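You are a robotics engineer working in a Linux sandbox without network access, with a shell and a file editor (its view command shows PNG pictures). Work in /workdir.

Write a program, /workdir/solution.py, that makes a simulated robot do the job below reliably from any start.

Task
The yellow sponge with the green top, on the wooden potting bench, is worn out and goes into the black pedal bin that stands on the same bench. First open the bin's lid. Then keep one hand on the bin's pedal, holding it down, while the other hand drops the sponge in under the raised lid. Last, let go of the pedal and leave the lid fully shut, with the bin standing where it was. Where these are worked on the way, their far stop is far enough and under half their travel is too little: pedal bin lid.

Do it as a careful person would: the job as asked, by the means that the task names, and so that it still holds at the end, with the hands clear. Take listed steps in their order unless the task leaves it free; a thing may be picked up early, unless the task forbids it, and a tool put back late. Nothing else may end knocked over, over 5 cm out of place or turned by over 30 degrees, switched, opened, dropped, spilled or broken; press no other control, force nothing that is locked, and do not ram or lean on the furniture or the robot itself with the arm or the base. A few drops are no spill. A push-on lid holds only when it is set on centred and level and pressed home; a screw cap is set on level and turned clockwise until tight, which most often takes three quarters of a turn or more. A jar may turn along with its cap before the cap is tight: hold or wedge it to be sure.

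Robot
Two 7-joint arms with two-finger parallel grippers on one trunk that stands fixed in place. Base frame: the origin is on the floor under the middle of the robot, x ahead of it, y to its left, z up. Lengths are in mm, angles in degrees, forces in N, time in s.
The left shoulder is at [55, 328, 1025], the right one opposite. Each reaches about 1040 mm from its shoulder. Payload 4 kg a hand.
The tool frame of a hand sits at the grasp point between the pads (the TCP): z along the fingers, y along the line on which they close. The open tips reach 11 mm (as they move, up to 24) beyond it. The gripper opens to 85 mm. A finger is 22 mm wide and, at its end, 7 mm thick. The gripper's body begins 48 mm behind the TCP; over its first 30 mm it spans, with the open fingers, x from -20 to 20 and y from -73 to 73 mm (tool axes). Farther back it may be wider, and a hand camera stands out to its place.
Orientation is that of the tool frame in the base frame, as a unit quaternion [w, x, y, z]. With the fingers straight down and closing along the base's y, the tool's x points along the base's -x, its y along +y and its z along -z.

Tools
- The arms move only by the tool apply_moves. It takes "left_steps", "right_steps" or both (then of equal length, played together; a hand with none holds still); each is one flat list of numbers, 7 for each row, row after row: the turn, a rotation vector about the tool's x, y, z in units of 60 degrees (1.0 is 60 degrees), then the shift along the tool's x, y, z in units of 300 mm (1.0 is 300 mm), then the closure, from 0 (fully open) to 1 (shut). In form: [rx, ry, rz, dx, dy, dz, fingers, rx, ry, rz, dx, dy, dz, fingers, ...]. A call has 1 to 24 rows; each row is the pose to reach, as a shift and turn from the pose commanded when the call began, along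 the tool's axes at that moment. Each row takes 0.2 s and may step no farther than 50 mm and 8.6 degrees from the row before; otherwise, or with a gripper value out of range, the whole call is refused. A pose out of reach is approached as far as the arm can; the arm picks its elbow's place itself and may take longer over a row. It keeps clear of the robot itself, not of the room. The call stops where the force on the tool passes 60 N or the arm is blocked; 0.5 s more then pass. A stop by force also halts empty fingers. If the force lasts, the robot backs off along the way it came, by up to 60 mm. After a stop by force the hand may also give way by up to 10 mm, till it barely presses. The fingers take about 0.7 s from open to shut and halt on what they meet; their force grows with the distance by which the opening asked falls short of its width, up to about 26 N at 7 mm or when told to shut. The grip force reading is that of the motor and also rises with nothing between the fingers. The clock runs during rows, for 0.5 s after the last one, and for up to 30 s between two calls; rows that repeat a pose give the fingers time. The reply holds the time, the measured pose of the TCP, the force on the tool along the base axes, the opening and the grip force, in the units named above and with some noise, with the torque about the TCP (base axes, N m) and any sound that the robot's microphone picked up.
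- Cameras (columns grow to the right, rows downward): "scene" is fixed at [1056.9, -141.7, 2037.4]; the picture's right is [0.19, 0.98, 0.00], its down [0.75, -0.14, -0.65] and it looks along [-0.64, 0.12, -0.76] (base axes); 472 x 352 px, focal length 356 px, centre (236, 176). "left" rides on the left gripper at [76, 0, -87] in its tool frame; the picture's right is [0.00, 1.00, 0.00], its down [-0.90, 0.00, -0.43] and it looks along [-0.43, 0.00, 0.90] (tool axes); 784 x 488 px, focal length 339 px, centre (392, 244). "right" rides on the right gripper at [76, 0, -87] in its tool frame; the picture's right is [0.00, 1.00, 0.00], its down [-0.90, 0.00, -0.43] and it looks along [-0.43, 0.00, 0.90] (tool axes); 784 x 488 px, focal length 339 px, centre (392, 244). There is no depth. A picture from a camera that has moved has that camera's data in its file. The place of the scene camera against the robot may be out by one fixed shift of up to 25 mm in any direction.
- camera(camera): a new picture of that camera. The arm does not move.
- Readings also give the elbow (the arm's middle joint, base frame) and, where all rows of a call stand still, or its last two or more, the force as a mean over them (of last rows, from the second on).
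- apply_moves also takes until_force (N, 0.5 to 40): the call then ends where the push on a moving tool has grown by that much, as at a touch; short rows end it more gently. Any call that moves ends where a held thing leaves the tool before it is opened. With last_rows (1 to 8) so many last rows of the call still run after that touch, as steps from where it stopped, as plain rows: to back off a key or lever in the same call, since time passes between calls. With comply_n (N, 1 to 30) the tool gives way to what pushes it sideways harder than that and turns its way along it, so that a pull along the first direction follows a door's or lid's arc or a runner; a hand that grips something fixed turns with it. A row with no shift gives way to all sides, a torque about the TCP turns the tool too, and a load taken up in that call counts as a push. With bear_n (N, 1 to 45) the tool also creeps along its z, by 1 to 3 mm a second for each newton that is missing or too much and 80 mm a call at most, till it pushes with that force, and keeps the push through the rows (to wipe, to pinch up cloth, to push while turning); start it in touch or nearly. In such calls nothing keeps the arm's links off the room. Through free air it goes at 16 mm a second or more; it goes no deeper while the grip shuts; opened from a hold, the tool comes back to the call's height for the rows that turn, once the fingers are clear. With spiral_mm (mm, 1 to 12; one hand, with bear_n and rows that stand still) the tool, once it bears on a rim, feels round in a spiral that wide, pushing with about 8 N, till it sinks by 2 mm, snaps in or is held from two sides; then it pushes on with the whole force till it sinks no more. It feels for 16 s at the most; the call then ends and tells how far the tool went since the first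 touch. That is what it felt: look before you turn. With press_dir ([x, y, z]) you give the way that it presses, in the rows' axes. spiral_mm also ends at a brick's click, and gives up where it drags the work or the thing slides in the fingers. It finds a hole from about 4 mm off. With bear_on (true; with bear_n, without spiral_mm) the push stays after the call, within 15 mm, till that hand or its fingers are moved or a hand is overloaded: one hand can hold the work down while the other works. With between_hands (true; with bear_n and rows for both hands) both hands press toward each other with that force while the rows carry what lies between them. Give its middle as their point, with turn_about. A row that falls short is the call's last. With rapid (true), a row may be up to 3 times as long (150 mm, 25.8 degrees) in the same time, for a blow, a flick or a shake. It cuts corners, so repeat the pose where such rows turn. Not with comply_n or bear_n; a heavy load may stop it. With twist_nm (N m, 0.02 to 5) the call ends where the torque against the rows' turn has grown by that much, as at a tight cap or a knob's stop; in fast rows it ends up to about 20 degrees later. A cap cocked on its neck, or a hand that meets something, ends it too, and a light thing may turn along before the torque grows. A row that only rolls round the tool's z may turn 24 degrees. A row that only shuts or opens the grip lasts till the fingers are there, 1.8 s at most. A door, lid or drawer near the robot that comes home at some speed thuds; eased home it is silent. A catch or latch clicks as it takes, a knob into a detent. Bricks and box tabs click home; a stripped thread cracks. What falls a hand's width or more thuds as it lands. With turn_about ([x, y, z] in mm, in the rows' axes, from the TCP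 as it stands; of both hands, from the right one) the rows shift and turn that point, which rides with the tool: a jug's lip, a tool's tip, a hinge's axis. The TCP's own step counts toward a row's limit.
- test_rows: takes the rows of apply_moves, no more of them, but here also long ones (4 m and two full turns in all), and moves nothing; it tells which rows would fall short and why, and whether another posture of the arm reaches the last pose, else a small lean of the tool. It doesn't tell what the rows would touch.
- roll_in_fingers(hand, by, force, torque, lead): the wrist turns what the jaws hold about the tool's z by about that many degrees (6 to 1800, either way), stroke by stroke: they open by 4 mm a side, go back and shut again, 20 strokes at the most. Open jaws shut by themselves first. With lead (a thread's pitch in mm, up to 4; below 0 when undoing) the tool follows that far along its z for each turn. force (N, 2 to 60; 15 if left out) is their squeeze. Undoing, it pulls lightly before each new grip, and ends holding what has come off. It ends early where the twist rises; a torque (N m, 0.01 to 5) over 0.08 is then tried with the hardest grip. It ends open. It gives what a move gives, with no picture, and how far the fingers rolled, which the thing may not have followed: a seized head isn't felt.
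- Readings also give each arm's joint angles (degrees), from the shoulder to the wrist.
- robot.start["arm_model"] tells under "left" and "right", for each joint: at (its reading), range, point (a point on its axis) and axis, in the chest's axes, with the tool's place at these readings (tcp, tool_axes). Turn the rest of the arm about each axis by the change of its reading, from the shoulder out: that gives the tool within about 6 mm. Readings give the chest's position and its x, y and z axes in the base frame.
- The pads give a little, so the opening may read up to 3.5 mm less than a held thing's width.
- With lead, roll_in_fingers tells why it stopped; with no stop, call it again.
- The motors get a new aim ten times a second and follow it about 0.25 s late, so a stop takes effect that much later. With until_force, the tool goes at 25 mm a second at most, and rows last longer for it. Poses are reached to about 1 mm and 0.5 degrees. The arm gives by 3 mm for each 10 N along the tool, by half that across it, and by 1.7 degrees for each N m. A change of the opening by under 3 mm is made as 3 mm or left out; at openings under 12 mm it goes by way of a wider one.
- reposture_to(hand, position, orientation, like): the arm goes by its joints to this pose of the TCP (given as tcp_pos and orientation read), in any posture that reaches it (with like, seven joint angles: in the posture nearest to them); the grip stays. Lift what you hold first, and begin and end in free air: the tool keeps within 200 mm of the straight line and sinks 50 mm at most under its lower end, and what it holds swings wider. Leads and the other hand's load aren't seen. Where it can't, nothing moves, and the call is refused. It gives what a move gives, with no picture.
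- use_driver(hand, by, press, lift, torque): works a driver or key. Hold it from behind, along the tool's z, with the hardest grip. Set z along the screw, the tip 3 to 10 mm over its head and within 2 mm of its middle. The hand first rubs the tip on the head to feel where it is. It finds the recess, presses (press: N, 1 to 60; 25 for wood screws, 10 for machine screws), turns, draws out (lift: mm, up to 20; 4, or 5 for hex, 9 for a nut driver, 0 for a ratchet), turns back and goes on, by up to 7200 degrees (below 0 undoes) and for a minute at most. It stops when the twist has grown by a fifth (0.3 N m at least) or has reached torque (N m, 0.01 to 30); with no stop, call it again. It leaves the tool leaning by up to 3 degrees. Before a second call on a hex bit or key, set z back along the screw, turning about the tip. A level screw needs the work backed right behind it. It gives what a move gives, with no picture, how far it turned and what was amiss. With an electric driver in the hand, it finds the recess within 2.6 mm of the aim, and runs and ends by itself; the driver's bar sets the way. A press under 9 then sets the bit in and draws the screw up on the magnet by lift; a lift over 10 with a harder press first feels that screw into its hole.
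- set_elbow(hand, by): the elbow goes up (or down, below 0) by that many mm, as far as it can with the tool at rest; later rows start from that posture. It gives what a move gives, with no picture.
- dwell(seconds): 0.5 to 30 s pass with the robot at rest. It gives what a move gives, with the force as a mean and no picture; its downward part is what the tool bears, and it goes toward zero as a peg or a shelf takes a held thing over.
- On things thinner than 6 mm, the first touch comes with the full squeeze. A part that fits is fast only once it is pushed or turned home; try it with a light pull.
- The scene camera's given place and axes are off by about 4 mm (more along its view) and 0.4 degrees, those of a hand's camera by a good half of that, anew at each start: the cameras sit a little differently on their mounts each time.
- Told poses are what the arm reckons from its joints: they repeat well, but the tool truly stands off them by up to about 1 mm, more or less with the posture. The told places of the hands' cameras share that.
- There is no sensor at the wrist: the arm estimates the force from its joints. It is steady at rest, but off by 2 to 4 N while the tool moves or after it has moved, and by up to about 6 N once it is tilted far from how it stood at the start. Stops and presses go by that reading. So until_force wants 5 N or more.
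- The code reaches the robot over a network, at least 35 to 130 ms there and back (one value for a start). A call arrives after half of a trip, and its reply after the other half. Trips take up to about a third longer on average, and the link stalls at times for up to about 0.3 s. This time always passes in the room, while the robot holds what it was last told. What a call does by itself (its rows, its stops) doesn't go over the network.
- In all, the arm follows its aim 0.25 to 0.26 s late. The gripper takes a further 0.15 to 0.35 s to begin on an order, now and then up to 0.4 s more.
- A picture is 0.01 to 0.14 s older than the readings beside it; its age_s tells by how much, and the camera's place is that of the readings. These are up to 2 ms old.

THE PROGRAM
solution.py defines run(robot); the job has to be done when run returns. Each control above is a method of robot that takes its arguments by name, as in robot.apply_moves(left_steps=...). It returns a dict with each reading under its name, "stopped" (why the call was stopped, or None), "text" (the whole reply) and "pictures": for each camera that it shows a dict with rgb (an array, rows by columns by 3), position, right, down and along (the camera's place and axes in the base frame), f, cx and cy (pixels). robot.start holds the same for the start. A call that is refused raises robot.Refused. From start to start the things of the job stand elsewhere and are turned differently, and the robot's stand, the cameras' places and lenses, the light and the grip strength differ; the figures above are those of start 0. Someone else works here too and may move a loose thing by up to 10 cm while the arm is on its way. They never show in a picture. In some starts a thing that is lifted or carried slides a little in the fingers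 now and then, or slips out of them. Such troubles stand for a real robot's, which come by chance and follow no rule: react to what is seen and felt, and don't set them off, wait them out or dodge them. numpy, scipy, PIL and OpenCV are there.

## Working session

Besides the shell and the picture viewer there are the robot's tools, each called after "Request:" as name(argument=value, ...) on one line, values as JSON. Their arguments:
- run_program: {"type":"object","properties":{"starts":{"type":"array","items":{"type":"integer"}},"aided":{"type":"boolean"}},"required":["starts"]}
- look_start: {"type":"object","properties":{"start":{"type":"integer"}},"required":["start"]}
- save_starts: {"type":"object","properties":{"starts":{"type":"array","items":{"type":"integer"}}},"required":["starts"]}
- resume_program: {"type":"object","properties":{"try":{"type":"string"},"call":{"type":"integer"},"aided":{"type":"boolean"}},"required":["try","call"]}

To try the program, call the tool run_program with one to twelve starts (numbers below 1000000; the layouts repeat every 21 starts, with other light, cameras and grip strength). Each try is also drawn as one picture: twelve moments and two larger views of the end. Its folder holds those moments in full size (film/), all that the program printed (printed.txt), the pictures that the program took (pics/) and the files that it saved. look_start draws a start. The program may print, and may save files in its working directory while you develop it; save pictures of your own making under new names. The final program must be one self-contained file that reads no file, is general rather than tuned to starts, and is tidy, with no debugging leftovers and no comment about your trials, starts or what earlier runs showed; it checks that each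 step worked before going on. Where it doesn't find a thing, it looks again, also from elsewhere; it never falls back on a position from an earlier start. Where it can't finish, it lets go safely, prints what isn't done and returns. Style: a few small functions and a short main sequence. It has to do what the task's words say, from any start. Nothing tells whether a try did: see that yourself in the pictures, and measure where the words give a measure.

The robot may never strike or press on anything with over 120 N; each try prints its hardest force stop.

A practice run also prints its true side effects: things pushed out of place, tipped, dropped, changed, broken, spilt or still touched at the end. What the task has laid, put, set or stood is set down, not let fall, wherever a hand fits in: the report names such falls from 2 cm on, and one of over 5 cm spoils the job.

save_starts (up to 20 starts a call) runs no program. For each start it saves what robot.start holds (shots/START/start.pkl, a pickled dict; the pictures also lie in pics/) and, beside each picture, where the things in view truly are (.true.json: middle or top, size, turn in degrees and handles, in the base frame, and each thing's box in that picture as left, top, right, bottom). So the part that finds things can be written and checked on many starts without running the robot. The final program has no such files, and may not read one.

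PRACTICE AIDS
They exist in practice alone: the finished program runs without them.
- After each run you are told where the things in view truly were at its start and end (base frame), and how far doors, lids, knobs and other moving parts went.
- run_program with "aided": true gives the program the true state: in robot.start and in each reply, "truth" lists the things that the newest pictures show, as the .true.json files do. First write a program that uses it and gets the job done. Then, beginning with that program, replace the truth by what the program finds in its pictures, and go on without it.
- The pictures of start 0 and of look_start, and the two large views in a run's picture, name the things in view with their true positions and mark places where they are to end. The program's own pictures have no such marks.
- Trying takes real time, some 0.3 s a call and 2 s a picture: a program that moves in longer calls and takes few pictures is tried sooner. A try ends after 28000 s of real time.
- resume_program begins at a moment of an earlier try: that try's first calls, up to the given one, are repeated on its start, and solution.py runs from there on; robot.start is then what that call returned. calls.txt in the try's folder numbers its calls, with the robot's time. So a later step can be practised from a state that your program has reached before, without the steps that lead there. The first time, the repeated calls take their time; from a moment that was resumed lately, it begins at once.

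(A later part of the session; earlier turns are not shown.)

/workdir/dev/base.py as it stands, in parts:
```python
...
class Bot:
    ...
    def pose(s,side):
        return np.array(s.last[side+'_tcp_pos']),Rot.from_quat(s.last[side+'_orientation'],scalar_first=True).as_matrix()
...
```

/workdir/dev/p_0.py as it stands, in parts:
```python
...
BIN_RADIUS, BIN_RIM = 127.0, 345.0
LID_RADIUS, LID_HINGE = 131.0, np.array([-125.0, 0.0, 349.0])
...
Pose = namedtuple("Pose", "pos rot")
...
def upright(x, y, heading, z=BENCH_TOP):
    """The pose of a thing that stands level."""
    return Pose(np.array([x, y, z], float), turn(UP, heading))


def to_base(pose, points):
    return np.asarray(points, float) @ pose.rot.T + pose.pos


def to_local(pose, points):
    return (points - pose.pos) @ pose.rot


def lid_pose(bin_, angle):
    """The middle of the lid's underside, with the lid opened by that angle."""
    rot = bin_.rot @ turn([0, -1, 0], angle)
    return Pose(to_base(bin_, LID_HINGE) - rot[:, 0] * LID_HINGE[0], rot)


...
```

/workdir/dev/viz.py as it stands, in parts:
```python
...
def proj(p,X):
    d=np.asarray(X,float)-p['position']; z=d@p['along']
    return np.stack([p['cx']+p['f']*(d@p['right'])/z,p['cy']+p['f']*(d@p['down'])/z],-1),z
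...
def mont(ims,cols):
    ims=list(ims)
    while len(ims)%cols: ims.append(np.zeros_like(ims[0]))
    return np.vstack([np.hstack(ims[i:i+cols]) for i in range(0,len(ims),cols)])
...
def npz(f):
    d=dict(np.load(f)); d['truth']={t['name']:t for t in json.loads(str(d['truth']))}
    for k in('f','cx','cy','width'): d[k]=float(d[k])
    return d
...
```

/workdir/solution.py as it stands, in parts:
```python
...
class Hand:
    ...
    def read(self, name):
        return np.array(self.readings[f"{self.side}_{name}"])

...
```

Request:
run_program(starts=[23,24,26,27,29,30,31,32,33,34], aided=true)

```text
start 23: the program ran to its end; ended at 90 s after 53 calls; force stops 0; side effects: none; picture: runs/012_start23/film.png
truly, at the start (base frame, mm): pedal bin lid middle [729.0, -120.0, 1243.0], turned to -0.0 degrees (shut 0.0, open 94.0); pedal middle [580.0, -120.0, 919.0], turned to -0.0 degrees (shut 0.0, open 6.0); sponge middle [613.0, 110.0, 896.0]; pedal bin middle [730.0, -120.0, 1052.0], turned -90.0 degrees; kitchen scale tare button middle [594.0, 285.0, 899.0], slid to -0.0 (shut 0.0, open 2.0); curved rim offcut middle [591.0, -356.0, 882.0], turned 0.0 degrees; torn cardboard piece middle [582.0, 219.0, 886.0], turned 0.0 degrees; kitchen scale middle [680.0, 340.0, 889.0], turned -90.0 degrees; soil scoop middle [670.0, 580.0, 901.0], turned -10.0 degrees
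truly, at the end (base frame, mm): pedal bin lid middle [729.0, -120.0, 1243.0], turned to -0.0 degrees (shut 0.0, open 94.0); pedal middle [580.0, -120.0, 919.0], turned to -0.0 degrees (shut 0.0, open 6.0); pedal bin middle [730.0, -120.0, 1052.0], turned -90.0 degrees
truly, parts that move: pedal bin lid turns from 0 (shut) to 94 (open) degrees: -0 at the start, -0 to 68.2 on the way, -0 at the end; pedal turns from 0 (shut) to 6 (open) degrees: -0 at the start, -0 to 6.5 on the way, -0 at the end; kitchen scale tare button slides from 0 (shut) to 2 (open) mm: -0 at the start, -0 to -0 on the way, -0 at the end; small spray bottle trigger turns from 0 (shut) to 20 (open) degrees: -0 at the start, -0 to -0 on the way, -0 at the end; desk fan vanes turns from 0 (shut) to 180 (open) degrees: 0 at the start, 0 to 0 on the way, 0 at the end; desk fan speed dial turns from 0 (shut) to 120 (open) degrees: 0 at the start, 0 to 0 on the way, 0 at the end; right potting bench drawer slides from 0 (shut) to 385 (open) mm: -0 at the start, -0 to -0 on the way, -0 at the end
shut 34.9 w 45.5 7.9 sp [613.0, 110.0, 896.0] lid -0.0 None [] F 0.6
dropped 66.9 w 85.1 0.1 sp [775.0, -139.0, 920.0] lid 68.2 None ['heard: thud'] F 12.7

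start 24: the program ran to its end; ended at 87 s after 54 calls; force stops 0; side effects: none; picture: runs/012_start24/film.png
truly, at the start (base frame, mm): pedal bin lid middle [608.0, -221.0, 1243.0], turned to -0.0 degrees (shut 0.0, open 94.0); pedal middle [614.0, -72.0, 919.0], turned to -0.0 degrees (shut 0.0, open 6.0); sponge middle [560.0, -7.0, 896.0]; pedal bin middle [608.0, -222.0, 1052.0], turned 178.0 degrees; curved rim offcut middle [541.0, -456.0, 882.0], turned 0.0 degrees; kitchen scale middle [630.0, 240.0, 889.0], turned -90.0 degrees; torn cardboard piece middle [532.0, 119.0, 886.0], turned 0.0 degrees; soil scoop middle [620.0, 480.0, 901.0], turned -10.0 degrees
truly, at the end (base frame, mm): pedal bin lid middle [608.0, -221.0, 1243.0], turned to -0.0 degrees (shut 0.0, open 94.0); pedal middle [614.0, -72.0, 919.0], turned to -0.0 degrees (shut 0.0, open 6.0); pedal bin middle [608.0, -222.0, 1052.0], turned 178.0 degrees
truly, parts that move: pedal bin lid turns from 0 (shut) to 94 (open) degrees: -0 at the start, -0 to 68.2 on the way, -0 at the end; pedal turns from 0 (shut) to 6 (open) degrees: -0 at the start, -0 to 6.5 on the way, -0 at the end; kitchen scale tare button slides from 0 (shut) to 2 (open) mm: -0 at the start, -0 to -0 on the way, -0 at the end; small spray bottle trigger turns from 0 (shut) to 20 (open) degrees: -0 at the start, -0 to -0 on the way, -0 at the end; desk fan speed dial turns from 0 (shut) to 120 (open) degrees: 0 at the start, 0 to 0 on the way, 0 at the end; desk fan vanes turns from 0 (shut) to 180 (open) degrees: 0 at the start, 0 to 0 on the way, 0 at the end
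shut 36.4 w 47.2 6.4 sp [561.0, -9.0, 896.0] lid -0.0 None [] F 2.5
dropped 65.5 w 85.2 0.1 sp [651.0, -256.0, 920.0] lid 68.2 None ['heard: thud'] F 18.0

start 26: the program ran to its end; ended at 94 s after 54 calls; force stops 0; side effects: none; picture: runs/012_start26/film.png
truly, at the start (base frame, mm): pedal bin lid middle [729.0, -120.0, 1243.0], turned to -0.0 degrees (shut 0.0, open 94.0); pedal middle [580.0, -120.0, 919.0], turned to -0.0 degrees (shut 0.0, open 6.0); sponge middle [564.0, 105.0, 896.0]; pedal bin middle [730.0, -120.0, 1052.0], turned -90.0 degrees; kitchen scale tare button middle [594.0, 285.0, 899.0], slid to -0.0 (shut 0.0, open 2.0); curved rim offcut middle [591.0, -356.0, 882.0], turned 0.0 degrees; torn cardboard piece middle [582.0, 219.0, 886.0], turned 0.0 degrees; kitchen scale middle [680.0, 340.0, 889.0], turned -90.0 degrees; soil scoop middle [670.0, 580.0, 901.0], turned -10.0 degrees
truly, at the end (base frame, mm): pedal bin lid middle [729.0, -120.0, 1243.0], turned to -0.0 degrees (shut 0.0, open 94.0); pedal middle [580.0, -120.0, 919.0], turned to -0.0 degrees (shut 0.0, open 6.0); pedal bin middle [730.0, -120.0, 1052.0], turned -90.0 degrees
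truly, parts that move: pedal bin lid turns from 0 (shut) to 94 (open) degrees: -0 at the start, -0 to 68.2 on the way, -0 at the end; pedal turns from 0 (shut) to 6 (open) degrees: -0 at the start, -0 to 6.5 on the way, -0 at the end; kitchen scale tare button slides from 0 (shut) to 2 (open) mm: -0 at the start, -0 to -0 on the way, -0 at the end; desk fan vanes turns from 0 (shut) to 180 (open) degrees: 0 at the start, 0 to 0 on the way, 0 at the end; desk fan speed dial turns from 0 (shut) to 120 (open) degrees: 0 at the start, 0 to 0 on the way, 0 at the end; right potting bench drawer slides from 0 (shut) to 385 (open) mm: -0 at the start, -0 to -0 on the way, -0 at the end
shut 35.5 w 46.3 7.4 sp [564.0, 105.0, 896.0] lid -0.0 None [] F -0.7
dropped 68.7 w 85.3 0.2 sp [764.0, -137.0, 920.0] lid 68.2 None ['heard: thud'] F 12.3

start 27: the program ran to its end; ended at 101 s after 58 calls; force stops 0; side effects: none; picture: runs/012_start27/film.png
truly, at the start (base frame, mm): pedal bin lid middle [679.0, -170.0, 1243.0], turned to -0.0 degrees (shut 0.0, open 94.0); pedal middle [530.0, -170.0, 919.0], turned to -0.0 degrees (shut 0.0, open 6.0); sponge middle [547.0, 15.0, 896.0]; pedal bin middle [680.0, -170.0, 1052.0], turned -90.0 degrees; curved rim offcut middle [541.0, -406.0, 882.0], turned 0.0 degrees; kitchen scale tare button middle [544.0, 235.0, 899.0], slid to -0.0 (shut 0.0, open 2.0); torn cardboard piece middle [532.0, 169.0, 886.0], turned 0.0 degrees; kitchen scale middle [630.0, 290.0, 889.0], turned -90.0 degrees; soil scoop middle [620.0, 530.0, 901.0], turned -10.0 degrees
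truly, at the end (base frame, mm): pedal bin lid middle [679.0, -170.0, 1243.0], turned to -0.0 degrees (shut 0.0, open 94.0); pedal middle [530.0, -170.0, 919.0], turned to -0.0 degrees (shut 0.0, open 6.0); pedal bin middle [680.0, -170.0, 1052.0], turned -90.0 degrees
truly, parts that move: pedal bin lid turns from 0 (shut) to 94 (open) degrees: -0 at the start, -0 to 68.2 on the way, -0 at the end; pedal turns from 0 (shut) to 6 (open) degrees: -0 at the start, -0 to 6.5 on the way, -0 at the end; kitchen scale tare button slides from 0 (shut) to 2 (open) mm: -0 at the start, -0 to -0 on the way, -0 at the end; small spray bottle trigger turns from 0 (shut) to 20 (open) degrees: -0 at the start, -0 to -0 on the way, -0 at the end; desk fan vanes turns from 0 (shut) to 180 (open) degrees: 0 at the start, 0 to 0 on the way, 0 at the end; desk fan speed dial turns from 0 (shut) to 120 (open) degrees: 0 at the start, 0 to 0 on the way, 0 at the end; right potting bench drawer slides from 0 (shut) to 385 (open) mm: -0 at the start, -0 to -0 on the way, -0 at the end
shut 40.6 w 46.4 7.4 sp [548.0, 15.0, 896.0] lid -0.0 None [] F 0.7
dropped 77.2 w 84.8 0.1 sp [726.0, -212.0, 920.0] lid 68.2 None ['heard: thud'] F 14.3

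start 29: the program ran to its end; ended at 101 s after 59 calls; force stops 0; side effects: none; picture: runs/012_start29/film.png
truly, at the start (base frame, mm): pedal bin lid middle [659.0, -87.0, 1243.0], turned to -0.0 degrees (shut 0.0, open 94.0); pedal middle [665.0, -236.0, 919.0], turned to -0.0 degrees (shut 0.0, open 6.0); sponge middle [667.0, 150.0, 896.0]; pedal bin middle [659.0, -86.0, 1052.0], turned 2.0 degrees; kitchen scale tare button middle [644.0, 335.0, 899.0], slid to -0.0 (shut 0.0, open 2.0); curved rim offcut middle [641.0, -306.0, 882.0], turned 0.0 degrees; torn cardboard piece middle [632.0, 269.0, 886.0], turned 0.0 degrees; kitchen scale middle [730.0, 390.0, 889.0], turned -90.0 degrees
truly, at the end (base frame, mm): pedal bin lid middle [659.0, -87.0, 1243.0], turned to -0.0 degrees (shut 0.0, open 94.0); pedal middle [665.0, -236.0, 919.0], turned to -0.0 degrees (shut 0.0, open 6.0); pedal bin middle [659.0, -86.0, 1052.0], turned 2.0 degrees
truly, parts that move: pedal bin lid turns from 0 (shut) to 94 (open) degrees: -0 at the start, -0 to 68.2 on the way, -0 at the end; pedal turns from 0 (shut) to 6 (open) degrees: -0 at the start, -0 to 6.5 on the way, -0 at the end; kitchen scale tare button slides from 0 (shut) to 2 (open) mm: -0 at the start, -0 to -0 on the way, -0 at the end; small spray bottle trigger turns from 0 (shut) to 20 (open) degrees: -0 at the start, -0 to -0 on the way, -0 at the end; desk fan vanes turns from 0 (shut) to 180 (open) degrees: 0 at the start, 0 to 0 on the way, 0 at the end; desk fan speed dial turns from 0 (shut) to 120 (open) degrees: 0 at the start, 0 to 0 on the way, 0 at the end
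shut 36.1 w 45.9 6.6 sp [668.0, 149.0, 896.0] lid -0.0 None [] F -0.4
dropped 75.4 w 84.9 0.0 sp [711.0, -70.0, 920.0] lid 68.2 None ['heard: thud'] F 14.7

start 30: the program ran to its end; ended at 92 s after 55 calls; force stops 0; side effects: none; picture: runs/012_start30/film.png
truly, at the start (base frame, mm): pedal bin lid middle [729.0, -220.0, 1243.0], turned to -0.0 degrees (shut 0.0, open 94.0); pedal middle [580.0, -220.0, 919.0], turned to -0.0 degrees (shut 0.0, open 6.0); sponge middle [598.0, -26.0, 896.0]; pedal bin middle [730.0, -220.0, 1052.0], turned -90.0 degrees; curved rim offcut middle [591.0, -456.0, 882.0], turned 0.0 degrees; kitchen scale tare button middle [594.0, 185.0, 899.0], slid to -0.0 (shut 0.0, open 2.0); torn cardboard piece middle [582.0, 119.0, 886.0], turned 0.0 degrees; kitchen scale middle [680.0, 240.0, 889.0], turned -90.0 degrees; soil scoop middle [670.0, 480.0, 901.0], turned -10.0 degrees
truly, at the end (base frame, mm): pedal bin lid middle [729.0, -220.0, 1243.0], turned to -0.0 degrees (shut 0.0, open 94.0); pedal middle [580.0, -220.0, 919.0], turned to -0.0 degrees (shut 0.0, open 6.0); pedal bin middle [730.0, -220.0, 1052.0], turned -90.0 degrees
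truly, parts that move: pedal bin lid turns from 0 (shut) to 94 (open) degrees: -0 at the start, -0 to 68.2 on the way, -0 at the end; pedal turns from 0 (shut) to 6 (open) degrees: -0 at the start, -0 to 6.5 on the way, -0 at the end; kitchen scale tare button slides from 0 (shut) to 2 (open) mm: -0 at the start, -0 to -0 on the way, -0 at the end; small spray bottle trigger turns from 0 (shut) to 20 (open) degrees: -0 at the start, -0 to -0 on the way, -0 at the end; desk fan vanes turns from 0 (shut) to 180 (open) degrees: 0 at the start, 0 to 0 on the way, 0 at the end; right potting bench drawer slides from 0 (shut) to 385 (open) mm: -0 at the start, -0 to -0 on the way, -0 at the end; desk fan speed dial turns from 0 (shut) to 120 (open) degrees: 0 at the start, 0 to 0 on the way, 0 at the end
shut 37.9 w 46.4 7.2 sp [598.0, -27.0, 896.0] lid -0.0 None [] F -1.3
dropped 68.9 w 84.8 0.0 sp [672.0, -197.0, 920.0] lid 68.2 None ['heard: thud'] F 13.5

start 31: the program ran to its end; ended at 96 s after 57 calls; force stops 0; side effects: none; picture: runs/012_start31/film.png
truly, at the start (base frame, mm): pedal bin lid middle [679.0, -120.0, 1243.0], turned to -0.0 degrees (shut 0.0, open 94.0); pedal middle [530.0, -120.0, 919.0], turned to -0.0 degrees (shut 0.0, open 6.0); sponge middle [542.0, 114.0, 896.0]; pedal bin middle [680.0, -120.0, 1052.0], turned -90.0 degrees; kitchen scale tare button middle [544.0, 285.0, 899.0], slid to -0.0 (shut 0.0, open 2.0); curved rim offcut middle [541.0, -356.0, 882.0], turned 0.0 degrees; torn cardboard piece middle [532.0, 219.0, 886.0], turned 0.0 degrees; kitchen scale middle [630.0, 340.0, 889.0], turned -90.0 degrees; soil scoop middle [620.0, 580.0, 901.0], turned -10.0 degrees; enamel mug middle [710.0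, 120.0, 920.0], turned 30.0 degrees
truly, at the end (base frame, mm): pedal bin lid middle [679.0, -120.0, 1243.0], turned to -0.0 degrees (shut 0.0, open 94.0); pedal middle [530.0, -120.0, 919.0], turned to -0.0 degrees (shut 0.0, open 6.0); pedal bin middle [680.0, -120.0, 1052.0], turned -90.0 degrees
truly, parts that move: pedal bin lid turns from 0 (shut) to 94 (open) degrees: -0 at the start, -0 to 68.2 on the way, -0 at the end; pedal turns from 0 (shut) to 6 (open) degrees: -0 at the start, -0 to 6.5 on the way, -0 at the end; kitchen scale tare button slides from 0 (shut) to 2 (open) mm: -0 at the start, -0 to -0 on the way, -0 at the end; small spray bottle trigger turns from 0 (shut) to 20 (open) degrees: -0 at the start, -0 to -0 on the way, -0 at the end; desk fan vanes turns from 0 (shut) to 180 (open) degrees: 0 at the start, 0 to 0 on the way, 0 at the end; desk fan speed dial turns from 0 (shut) to 120 (open) degrees: 0 at the start, 0 to 0 on the way, 0 at the end; right potting bench drawer slides from 0 (shut) to 385 (open) mm: -0 at the start, -0 to -0 on the way, -0 at the end
shut 36.7 w 46.0 7.7 sp [543.0, 114.0, 896.0] lid -0.0 None [] F 1.5
dropped 71.5 w 85.2 0.0 sp [726.0, -145.0, 920.0] lid 68.2 None ['heard: thud'] F 14.1

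start 32: the program ran to its end; ended at 99 s after 56 calls; force stops 0; side effects: none; picture: runs/012_start32/film.png
truly, at the start (base frame, mm): pedal bin lid middle [679.0, -70.0, 1243.0], turned to -0.0 degrees (shut 0.0, open 94.0); pedal middle [530.0, -70.0, 919.0], turned to -0.0 degrees (shut 0.0, open 6.0); sponge middle [495.0, 61.0, 896.0]; pedal bin middle [680.0, -70.0, 1052.0], turned -90.0 degrees; kitchen scale tare button middle [544.0, 335.0, 899.0], slid to -0.0 (shut 0.0, open 2.0); curved rim offcut middle [541.0, -306.0, 882.0], turned 0.0 degrees; torn cardboard piece middle [532.0, 269.0, 886.0], turned 0.0 degrees; kitchen scale middle [630.0, 390.0, 889.0], turned -90.0 degrees; enamel mug middle [710.0, 170.0, 920.0], turned 30.0 degrees
truly, at the end (base frame, mm): pedal bin lid middle [679.0, -70.0, 1243.0], turned to -0.0 degrees (shut 0.0, open 94.0); pedal middle [530.0, -70.0, 919.0], turned to -0.0 degrees (shut 0.0, open 6.0); pedal bin middle [680.0, -70.0, 1052.0], turned -90.0 degrees
truly, parts that move: pedal bin lid turns from 0 (shut) to 94 (open) degrees: -0 at the start, -0 to 68.2 on the way, -0 at the end; pedal turns from 0 (shut) to 6 (open) degrees: -0 at the start, -0 to 6.5 on the way, -0 at the end; kitchen scale tare button slides from 0 (shut) to 2 (open) mm: -0 at the start, -0 to -0 on the way, -0 at the end; desk fan vanes turns from 0 (shut) to 180 (open) degrees: 0 at the start, 0 to 0 on the way, 0 at the end; desk fan speed dial turns from 0 (shut) to 120 (open) degrees: 0 at the start, 0 to 0 on the way, 0 at the end; right potting bench drawer slides from 0 (shut) to 385 (open) mm: -0 at the start, -0 to -0 on the way, -0 at the end
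shut 39.4 w 45.6 7.1 sp [495.0, 60.0, 896.0] lid -0.0 None [] F 0.1
dropped 74.6 w 85.2 0.2 sp [732.0, -102.0, 920.0] lid 68.2 None ['heard: thud'] F 15.3

start 33: the program ran to its end; ended at 87 s after 51 calls; force stops 0; side effects: none; picture: runs/012_start33/film.png
truly, at the start (base frame, mm): pedal bin lid middle [729.0, -120.0, 1243.0], turned to -0.0 degrees (shut 0.0, open 94.0); pedal middle [580.0, -120.0, 919.0], turned to -0.0 degrees (shut 0.0, open 6.0); sponge middle [586.0, 110.0, 896.0]; pedal bin middle [730.0, -120.0, 1052.0], turned -90.0 degrees; kitchen scale tare button middle [594.0, 285.0, 899.0], slid to -0.0 (shut 0.0, open 2.0); curved rim offcut middle [591.0, -356.0, 882.0], turned 0.0 degrees; torn cardboard piece middle [582.0, 219.0, 886.0], turned 0.0 degrees; kitchen scale middle [680.0, 340.0, 889.0], turned -90.0 degrees; soil scoop middle [670.0, 580.0, 901.0], turned -10.0 degrees
truly, at the end (base frame, mm): pedal bin lid middle [729.0, -120.0, 1243.0], turned to -0.0 degrees (shut 0.0, open 94.0); pedal middle [580.0, -120.0, 919.0], turned to -0.0 degrees (shut 0.0, open 6.0); pedal bin middle [730.0, -120.0, 1052.0], turned -90.0 degrees
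truly, parts that move: pedal bin lid turns from 0 (shut) to 94 (open) degrees: -0 at the start, -0 to 68.2 on the way, -0 at the end; pedal turns from 0 (shut) to 6 (open) degrees: -0 at the start, -0 to 6.5 on the way, -0 at the end; kitchen scale tare button slides from 0 (shut) to 2 (open) mm: -0 at the start, -0 to -0 on the way, -0 at the end; desk fan vanes turns from 0 (shut) to 180 (open) degrees: 0 at the start, 0 to 0 on the way, 0 at the end; desk fan speed dial turns from 0 (shut) to 120 (open) degrees: 0 at the start, 0 to 0 on the way, 0 at the end; right potting bench drawer slides from 0 (shut) to 385 (open) mm: -0 at the start, -0 to -0 on the way, -0 at the end
shut 33.2 w 43.6 8.5 sp [587.0, 109.0, 896.0] lid -0.0 None [] F 2.4
dropped 63.0 w 85.2 0.0 sp [744.0, -130.0, 920.0] lid 68.2 None ['heard: thud'] F 15.0

start 34: the program ran to its end; ended at 80 s after 51 calls; force stops 0; side effects: none; picture: runs/012_start34/film.png
truly, at the start (base frame, mm): pedal bin lid middle [615.0, -111.0, 1243.0], turned to -0.0 degrees (shut 0.0, open 94.0); pedal middle [577.0, 33.0, 919.0], turned to -0.0 degrees (shut 0.0, open 6.0); sponge middle [560.0, 127.0, 896.0]; pedal bin middle [615.0, -112.0, 1052.0], turned -165.0 degrees; kitchen scale tare button middle [594.0, 285.0, 899.0], slid to -0.0 (shut 0.0, open 2.0); curved rim offcut middle [591.0, -356.0, 882.0], turned 0.0 degrees; torn cardboard piece middle [582.0, 219.0, 886.0], turned 0.0 degrees; kitchen scale middle [680.0, 340.0, 889.0], turned -90.0 degrees; soil scoop middle [670.0, 580.0, 901.0], turned -10.0 degrees
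truly, at the end (base frame, mm): pedal bin lid middle [615.0, -111.0, 1243.0], turned to -0.0 degrees (shut 0.0, open 94.0); pedal middle [577.0, 33.0, 919.0], turned to -0.0 degrees (shut 0.0, open 6.0); pedal bin middle [615.0, -112.0, 1052.0], turned -165.0 degrees
truly, parts that move: pedal bin lid turns from 0 (shut) to 94 (open) degrees: -0 at the start, -0 to 68.2 on the way, -0 at the end; pedal turns from 0 (shut) to 6 (open) degrees: -0 at the start, -0 to 6.5 on the way, -0 at the end; kitchen scale tare button slides from 0 (shut) to 2 (open) mm: -0 at the start, -0 to -0 on the way, -0 at the end; desk fan vanes turns from 0 (shut) to 180 (open) degrees: 0 at the start, 0 to 0 on the way, 0 at the end
shut 32.5 w 47.2 7.4 sp [561.0, 126.0, 896.0] lid -0.0 None [] F 0.7
dropped 59.1 w 85.3 0.1 sp [630.0, -115.0, 920.0] lid 68.2 None ['heard: thud'] F 13.6
```

```bash
cd /workdir; cat > dev/data.py <<'E'
import sys,glob,json,pickle,time
sys.path.insert(0,'dev')
from viz import npz,mont,proj,load
import numpy as np, cv2
RUNS=sorted(glob.glob('runs/011_*')+glob.glob('runs/012_*'))+['runs/007_start1']
def pics(run):
    return {f.split('/')[-1][5:-4]:npz(f) for f in sorted(glob.glob(run+'/v_*.npz'))}
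def true_bin(P):
    for p in P.values():
        b=p['truth'].get('pedal bin')
        if b: return np.array([*b['centre'][:2],np.radians(b['yaw']-90)])
def true_sponge(p):
    s=p['truth'].get('sponge')
    if s:
        c=np.array(s['corners'])[:,:2]; e=max([c[1]-c[0],c[2]-c[1]],key=np.linalg.norm); return np.array([*s['centre'][:2],np.arctan2(e[1],e[0])])
E
cat > dev/t3.py <<'E'
exec(open('dev/data.py').read()); exec(open('dev/p_0.py').read())
np.set_printoptions(precision=0,suppress=True,linewidth=200)
def hsv(c): 
    h=cv2.cvtColor(np.float32(c).reshape(-1,1,3),cv2.COLOR_RGB2HSV)[:,0]; return h*[1,100,1]
for r in RUNS:
    P=pics(r); out=[]
    for k in ('survey_left','pregrasp_left'):
        p=P[k]; s=true_sponge(p); S=upright(*s,896)
        def col(X):
            uv=proj(p,X)[0].round().astype(int); uv=np.clip(uv,0,[783,487]); return p['rgb'][uv[:,1],uv[:,0]]
        g=np.median(hsv(col(to_base(S,[(x,y,16) for x in range(-35,36,10) for y in range(-20,21,10)]))),0)
        d=to_local(S,p['position']); 
        ax=0 if abs(d[0])-45>abs(d[1])-30 else 1
        pts=[(np.sign(d[0])*45,y,-5) for y in range(-20,21,5)] if ax==0 else [(x,np.sign(d[1])*30,-5) for x in range(-35,36,7)]
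        y=np.median(hsv(col(to_base(S,pts))),0)
        H=cv2.cvtColor(p['rgb'].astype('f4'),cv2.COLOR_RGB2HSV)[:270].reshape(-1,3)*[1,100,1]; W=H[(H[:,0]>10)&(H[:,0]<40)&(H[:,1]>30)&(H[:,2]>70)]
        out+=['g',g,'y',y,'w',np.median(W,0),np.percentile(W[:,0],99).round(),'|']
    print(r[9:],*out)
print(P['survey_left']['truth']['sponge'])
E
python3 dev/t3.py
```

```text
start0 g [122.  40.  62.] y [ 37.  54. 152.] w [ 30.  39. 162.] 37.0 | g [123.  42.  65.] y [97. 38. 76.] w [ 29.  39. 181.] 34.0 |
start15 g [116.  40.  75.] y [44. 46. 87.] w [ 27.  41. 149.] 32.0 | g [116.  39.  72.] y [ 28.  47. 152.] w [ 27.  40. 166.] 31.0 |
start17 g [109.  40.  80.] y [ 52.  43. 255.] w [ 29.  43. 153.] 37.0 | g [112.  41.  79.] y [110.  43.  60.] w [ 28.  43. 191.] 34.0 |
start19 g [125.  38. 109.] y [69. 49. 80.] w [ 32.  36. 186.] 39.0 | g [126.  39. 103.] y [124.  38. 104.] w [ 30.  34. 188.] 37.0 |
start3 g [114.  39.  76.] y [ 41.  63. 172.] w [ 28.  39. 150.] 36.0 | g [111.  37.  79.] y [ 39.  58. 159.] w [ 26.  41. 186.] 36.0 |
start7 g [126.  43.  64.] y [ 45.  49. 212.] w [ 31.  38. 149.] 37.0 | g [125.  43.  64.] y [126.  41.  61.] w [ 30.  38. 142.] 35.0 |
start23 g [116.  41.  77.] y [ 43.  61. 187.] w [ 30.  39. 161.] 37.0 | g [119.  39.  74.] y [ 44.  52. 102.] w [ 28.  42. 174.] 35.0 |
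start24 g [118.  37.  87.] y [ 41.  62. 214.] w [ 27.  40. 162.] 37.0 | g [115.  34.  91.] y [ 38.  72. 118.] w [ 26.  41. 205.] 37.0 |
start26 g [132.  41. 102.] y [ 41.  47. 201.] w [ 30.  34. 177.] 38.0 | g [133.  42. 100.] y [133.  41.  94.] w [ 29.  32. 198.] 32.0 |
start27 g [119.  39.  73.] y [ 41.  54. 181.] w [ 30.  40. 151.] 37.0 | g [119.  37.  66.] y [ 44.  55. 210.] w [ 30.  41. 166.] 37.0 |
start29 g [139.  44.  86.] y [ 48.  47. 174.] w [ 29.  32. 155.] 39.0 | g [138.  44.  79.] y [107.  34.  59.] w [ 29.  32. 172.] 35.0 |
start30 g [131.  40.  93.] y [ 47.  55. 211.] w [ 31.  34. 164.] 38.0 | g [131.  39.  87.] y [ 43.  63. 139.] w [ 30.  33. 169.] 33.0 |
start31 g [120.  38. 102.] y [101.  32.  93.] w [ 30.  39. 185.] 39.0 | g [120.  39.  92.] y [ 42.  46. 170.] w [ 30.  39. 193.] 37.0 |
start32 g [16. 16. 61.] y [ 41.  47. 170.] w [ 26.  34. 177.] 33.0 | g [128.  36. 106.] y [ 45.  43. 169.] w [ 25.  32. 180.] 32.0 |
start33 g [122.  40. 106.] y [ 45.  60. 215.] w [ 32.  39. 178.] 39.0 | g [123.  42.  86.] y [124.  40.  82.] w [ 32.  38. 180.] 38.0 |
start34 g [118.  37. 185.] y [ 60.  44. 255.] w [ 33.  34. 187.] 39.0 | g [119.  38. 180.] y [118.  37. 186.] w [ 31.  34. 137.] 39.0 |
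start1 g [129.  41.  84.] y [68. 54. 81.] w [ 29.  33. 168.] 35.0 | g [131.  42.  75.] y [ 42.  62. 102.] w [ 28.  34. 170.] 32.0 |
{'name': 'sponge', 'centre': [561.0, 76.0, 896.0], 'corners': [[580.0, 127.0, 883.0], [507.0, 74.0, 883.0], [542.0, 25.0, 883.0], [615.0, 78.0, 897.0]], 'top_z': 912.0}
```

```bash
cd /workdir; python3 dev/viz.py 4 0.5 runs/012_start*/v_0[12]_survey*.npz
```

```text
(no output)
```

View /workdir/pics/o.png

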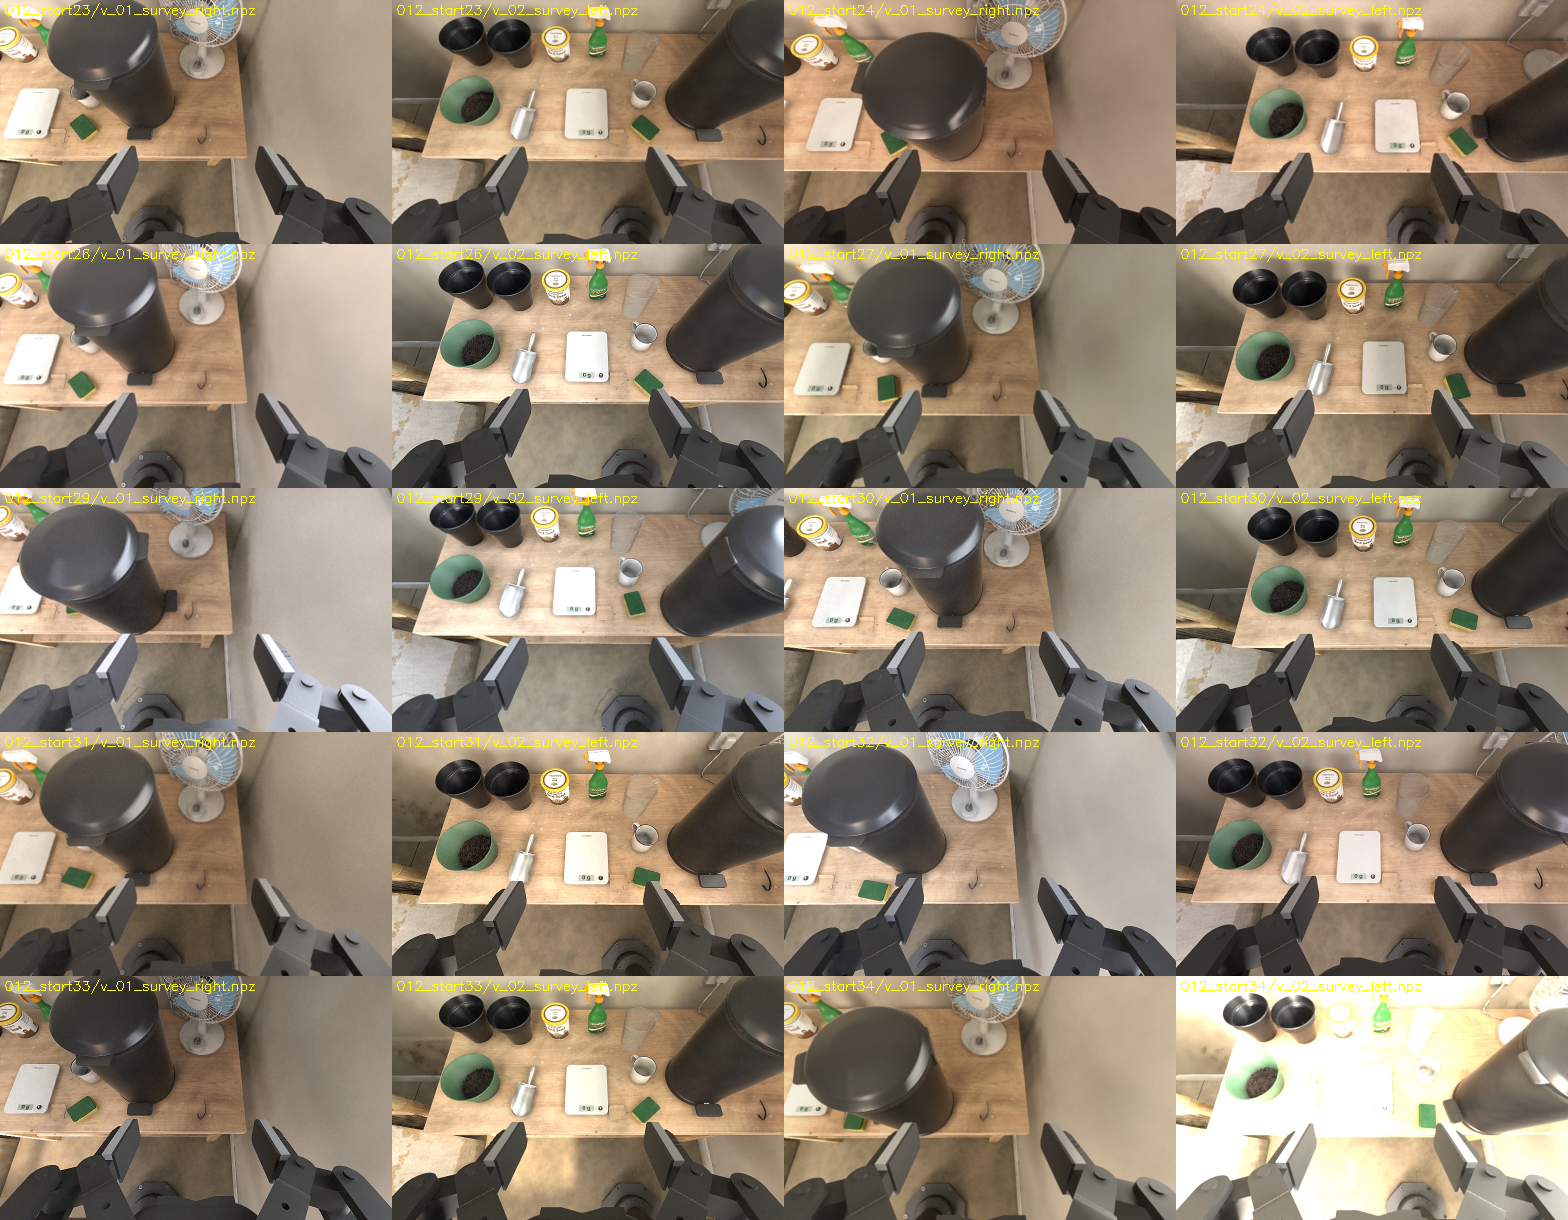

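```bash
cd /workdir; cat > dev/p_3.py <<'E'


# ---------------------------------------------------------------- seeing

GREEN, YELLOW = 1, 2


class View:
    """A picture, with how dark each pixel is and whether it has one of the sponge's colours."""

    def __init__(self, picture, on_hand=True):
        axes = [picture[name] for name in ("right", "down", "along")]
        self.pose = Pose(np.array(picture["position"]), np.array(axes).T)
        self.f, self.centre = picture["f"], np.array([picture["cx"], picture["cy"]]) - 0.5
        rgb = cv2.GaussianBlur(np.float32(picture["rgb"]), (0, 0), 0.8)
        hue, saturation, value = cv2.split(cv2.cvtColor(rgb, cv2.COLOR_RGB2HSV))
        fingers = int(self.centre[1] + 0.08 * self.f) if on_hand else len(rgb)

        level = np.log(value + 8)
        overall = np.percentile(level[:fingers], 80) - 0.62 - level
        nearby = cv2.GaussianBlur(level, (0, 0), 6) - level
        self.dark = 0.5 * np.tanh(overall / 0.2) + 0.5 * np.tanh(nearby / 0.15)

        wood = (hue > 10) & (hue < 50) & (saturation > 0.25) & (overall < 0)
        wood_hue, wood_saturation = (np.median(np.r_[c[wood], d]) for c, d in ((hue, 30), (saturation, 0.4)))
        green = (hue > 80) & (hue < 170) & (saturation > 0.22) & (value > 12)
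        yellow = (hue > wood_hue + 7) & (hue <= 80) & (saturation > wood_saturation + 0.04) & (value > 12)
        self.colour = np.uint8(GREEN * green + YELLOW * yellow)
        self.dark[green] = 0
        self.dark[fingers:] = 0

    def project(self, points):
        p = to_local(self.pose, points)
        p = p[p[:, 2] > 20]
        return self.centre + self.f * p[:, :2] / p[:, 2:]

    def at_height(self, pixel, z):
        ray = self.pose.rot @ np.r_[(pixel - self.centre) / self.f, 1]
        return self.pose.pos + ray * (z - self.pose.pos[2]) / ray[2]

    def paint(self, parts):
        """The picture that convex parts (label, corners) would give, later ones in front."""
        canvas = np.zeros_like(self.colour)
        for label, corners in parts:
            pixels = np.int32(self.project(corners) * 16)
            if len(pixels) > 2:
                cv2.fillConvexPoly(canvas, cv2.convexHull(pixels), label, shift=4)
        return canvas


def box(*spans):
    return np.array(list(product(*spans)), float)


def rings(*radii_and_heights):
    angles = np.linspace(0, 2 * np.pi, 32, endpoint=False)
    return np.vstack([np.c_[r * np.cos(angles), r * np.sin(angles), np.full(32, z)]
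                      for r, z in radii_and_heights])


BODY = rings(*[(BIN_RADIUS - 1, z) for z in np.linspace(0, BIN_RIM, 5)])
LID = rings((LID_RADIUS, -4), (LID_RADIUS, 10), (115, 26), (70, 35))
TAB = box((120, 151), (-35, 35), (0, 4))
PEDAL = box((120, 175), (-45, 45), (34, 44))


def climb(score, guess, steps):
    """The parameters near the guess that score best."""
    simplex = guess + np.vstack([np.zeros(len(steps)), np.diag(steps)])
    return minimize(lambda p: -score(p), guess, method="Nelder-Mead",
                    options={"initial_simplex": simplex, "maxfev": 120}).x


def bin_parts(bin_, lid_angle=0):
    lid = lid_pose(bin_, lid_angle)
    return [(1, to_base(pose, part)) for pose, part in ((bin_, BODY), (lid, LID), (lid, TAB), (bin_, PEDAL))]


def darkness(views, parts):
    return sum(float(view.dark[view.paint(parts) > 0].sum()) for view in views)


def fit_bin(views, places):
    def score(p):
        return darkness(views, bin_parts(upright(*p)))
    x, y = max(places, key=lambda place: darkness(views, bin_parts(upright(*place, 0))[:2]))
    x, y = climb(lambda p: darkness(views, bin_parts(upright(*p, 0))[:2]), np.array([x, y], float), [15, 15])
    heading = max(np.radians(np.arange(0, 360, 8)), key=lambda a: score((x, y, a)))
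    return climb(score, np.array([x, y, heading]), [4, 4, 0.08])
E
cat > dev/t4.py <<'E'
exec(open('dev/data.py').read()); exec(open('dev/p_0.py').read()+open('dev/p_3.py').read())
np.set_printoptions(precision=1,suppress=True,linewidth=200)
def err(p,t): e=p-t; e[2]=np.degrees((e[2]+np.pi)%(2*np.pi)-np.pi); return e
ims=[]
for r in RUNS:
    P=pics(r); t=true_bin(P); t0=time.time()
    V=[View(P['survey_left']),View(P['survey_right'])]
    p=fit_bin(V,list(product(range(400,1001,50),range(-600,601,50)))); t1=time.time()-t0
    W=View(P['prepress_right'])
    p2=fit_bin([W],list(product(p[0]+np.arange(-120,121,30),p[1]+np.arange(-120,121,30))))
    print(r[9:],err(p,t),err(p2,t),round(t1,1))
    for k,v in (('survey_left',V[0]),('survey_right',V[1]),('prepress_right',W)):
        im=cv2.cvtColor(np.uint8(127+127*v.dark),cv2.COLOR_GRAY2BGR); im[v.colour==1]=(0,200,0); im[v.colour==2]=(0,220,255)
        c=v.paint(bin_parts(upright(*t))); im[cv2.Canny(c*255,50,100)>0]=(0,0,255); ims.append(cv2.resize(im[:340],None,fx=.66,fy=.66,interpolation=cv2.INTER_AREA))
cv2.imwrite('pics/o.png',mont(ims[:3]+ims[3:6]+ims[12:15]+ims[-9:],3))
E
python3 dev/t4.py
```

```text
start0 [  5.  -11.5 -64.8] [-0.3  0.9  0.1] 0.3
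start15 [-17.1 -11.  -47.5] [-0.8 -0.5 -0.4] 0.3
start17 [-9.2  6.2 -4.4] [  7.2  14.2 124.1] 0.3
start19 [ 3.1 -7.  -4.7] [ 2.1 -4.  -1.1] 0.3
start3 [-11.1   6.8  89.1] [-1.6 -3.6 -0.4] 0.3
start7 [-10.4  -1.6  -4. ] [ 9.2 18.9 70. ] 0.3
start23 [ 8.3 -6.5 -2.4] [-1.4  1.5  0.2] 0.3
start24 [-10.   -2.1  -5.2] [19.7 21.1 72.9] 0.3
start26 [ 3.7 -9.6 -2.6] [-2.6 -2.7 -0.3] 0.3
start27 [  3.5 -11.  -12.4] [ 4.8 -4.  -1.2] 0.3
start29 [  2.1 -12.  -64. ] [0.7 1.2 0.2] 0.3
start30 [  5.2 -10.8  -4.7] [-0.7 -0.  -0.6] 0.3
start31 [-12.5   1.3  33.1] [ 4.  -1.   0.1] 0.3
start32 [-10.9   0.5  30. ] [1.3 3.3 0.4] 0.3
start33 [10.8 -9.1 -2.7] [ 0.5 -3.4 -0.9] 0.3
start34 [-14.1  -2.2  -8.1] [-1.8  0.6 -0.1] 0.3
start1 [-3.5 -4.6 32. ] [ 1.6  3.3 -0. ] 0.3
```

View /workdir/pics/o.png

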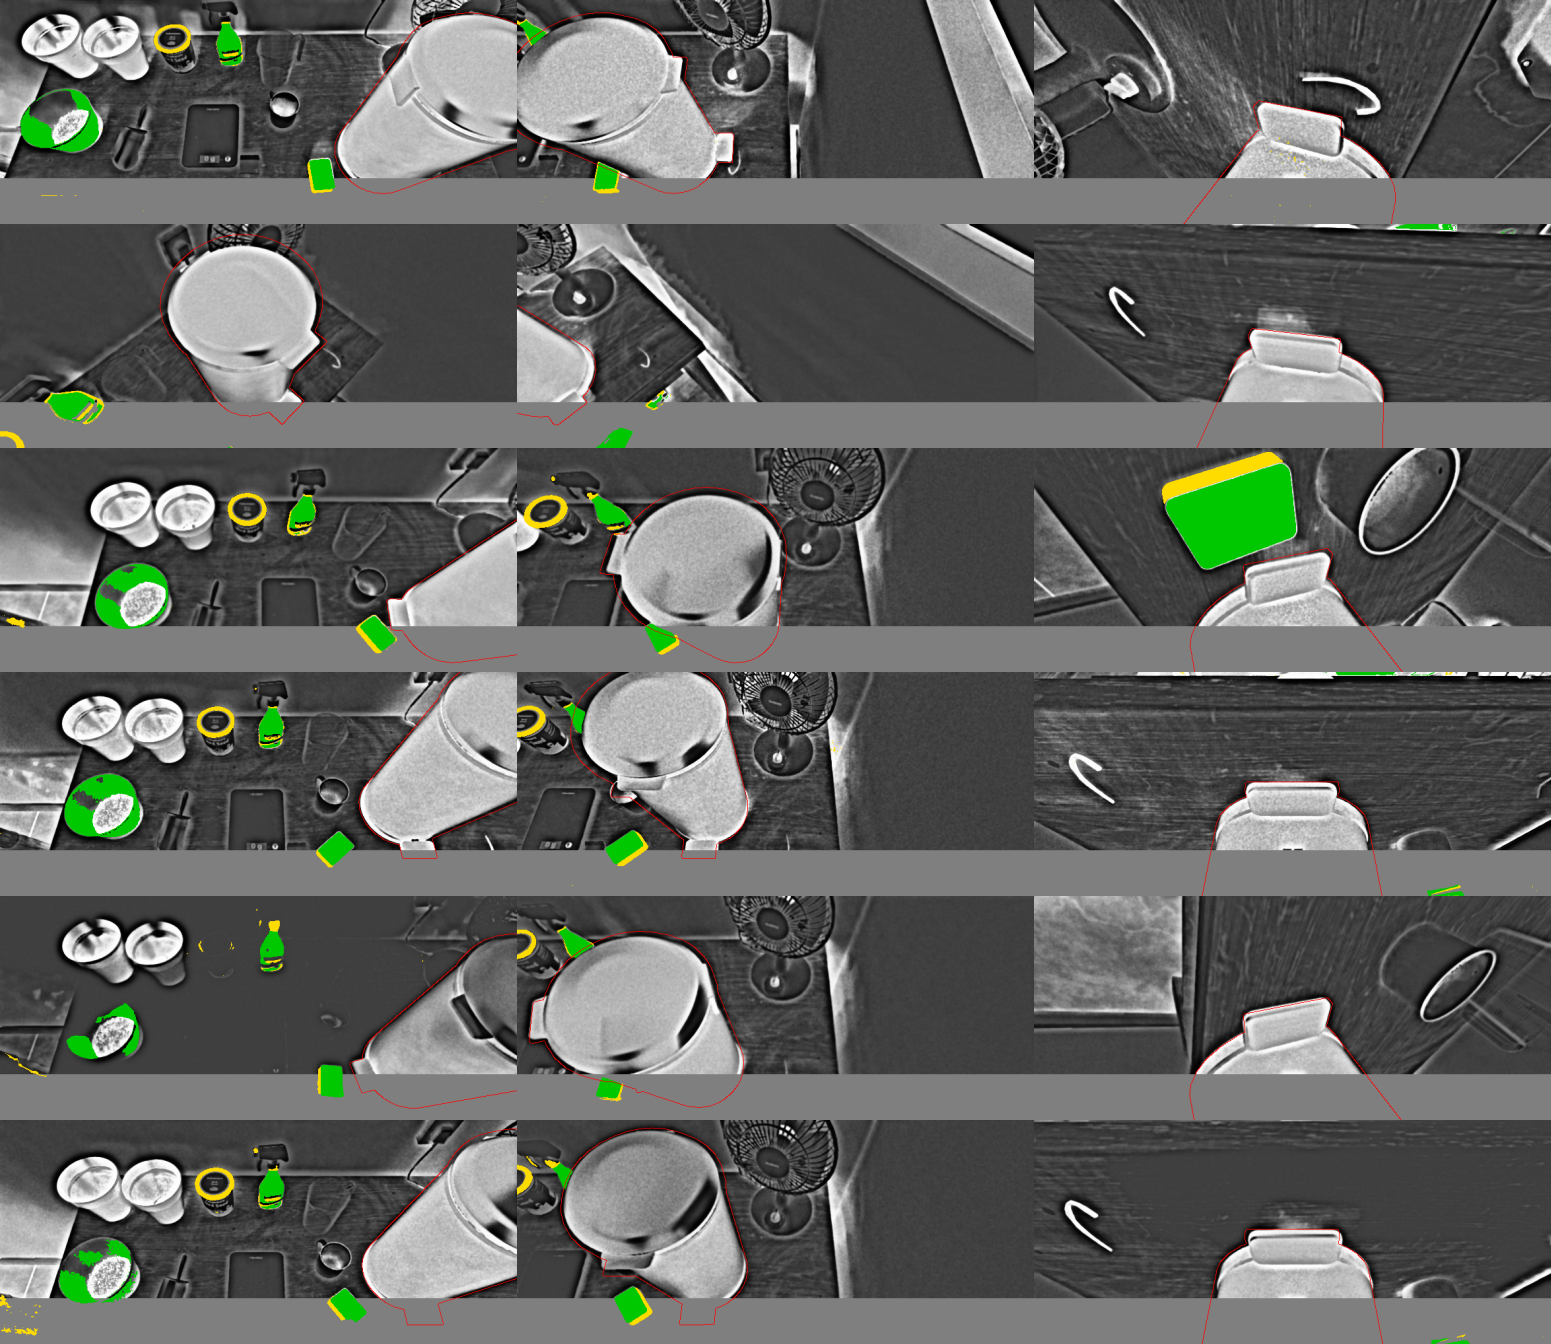

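```bash
cd /workdir; cat > dev/t5.py <<'E'
exec(open('dev/data.py').read()); exec(open('dev/p_0.py').read()+open('dev/p_3.py').read())
np.set_printoptions(precision=1,suppress=True,linewidth=200)
D=[]
for r in RUNS:
    P=pics(r); t=upright(*true_bin(P))
    for k,a in (('survey_left',0),('survey_right',0),('prepress_right',0),('open_left',68.2),('above_left',68.2)):
        if k in P:
            v=View(P[k]); 
            if a: v.dark[170:,200:584]=0
            D.append((v,t,np.radians(a)))
def sc(p):
    global BODY,LID,TAB,PEDAL
    BODY=rings((p[0],0),(p[0],12),*[(p[1],z) for z in np.linspace(13,p[2],4)])
    LID=rings((p[3],p[4]),(p[3],p[5]),(p[6],p[7]),(60,p[8]))
    TAB=box((110,p[9]),(-p[10],p[10]),(p[11],p[12])); PEDAL=box((110,p[13]),(-p[14],p[14]),(p[15],p[16]))
    return sum(darkness([v],bin_parts(t,a)) for v,t,a in D)
p=np.array([127,124,340,128,-4,4,110,16,26,150,35,0,4,175,44,34,44.]); b=sc(p)
for step in (4,4,2,2,1,1):
    for i in range(len(p)):
        for s in (step,-step):
            while True:
                q=p.copy(); q[i]+=s; c=sc(q)
                if c>b+20: p,b=q,c
                else: break
    print(p,b)
E
python3 dev/t5.py
```

```text
[123. 120. 348. 120.   0.   8. 106.  16.  26. 142.  35.   8.   4. 175.  44.  34.  44.] 1389943.6690673828
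[123. 120. 348. 124.   0.   4. 102.  16.  26. 142.  35.   8.   4. 175.  44.  34.  44.] 1396239.5310058594
[123. 118. 350. 122.   0.   4. 100.  16.  26. 142.  33.   8.   2. 175.  44.  34.  44.] 1400025.7127075195
[123. 118. 350. 122.   0.   4. 100.  16.  26. 142.  33.   8.   2. 175.  44.  34.  44.] 1400025.7127075195
[123. 117. 351. 123.   0.   3. 100.  16.  26. 142.  33.   9.   2. 175.  44.  34.  44.] 1401460.644104004
[123. 117. 351. 123.   0.   3. 100.  16.  26. 142.  33.   9.   2. 175.  44.  34.  44.] 1401460.644104004
```

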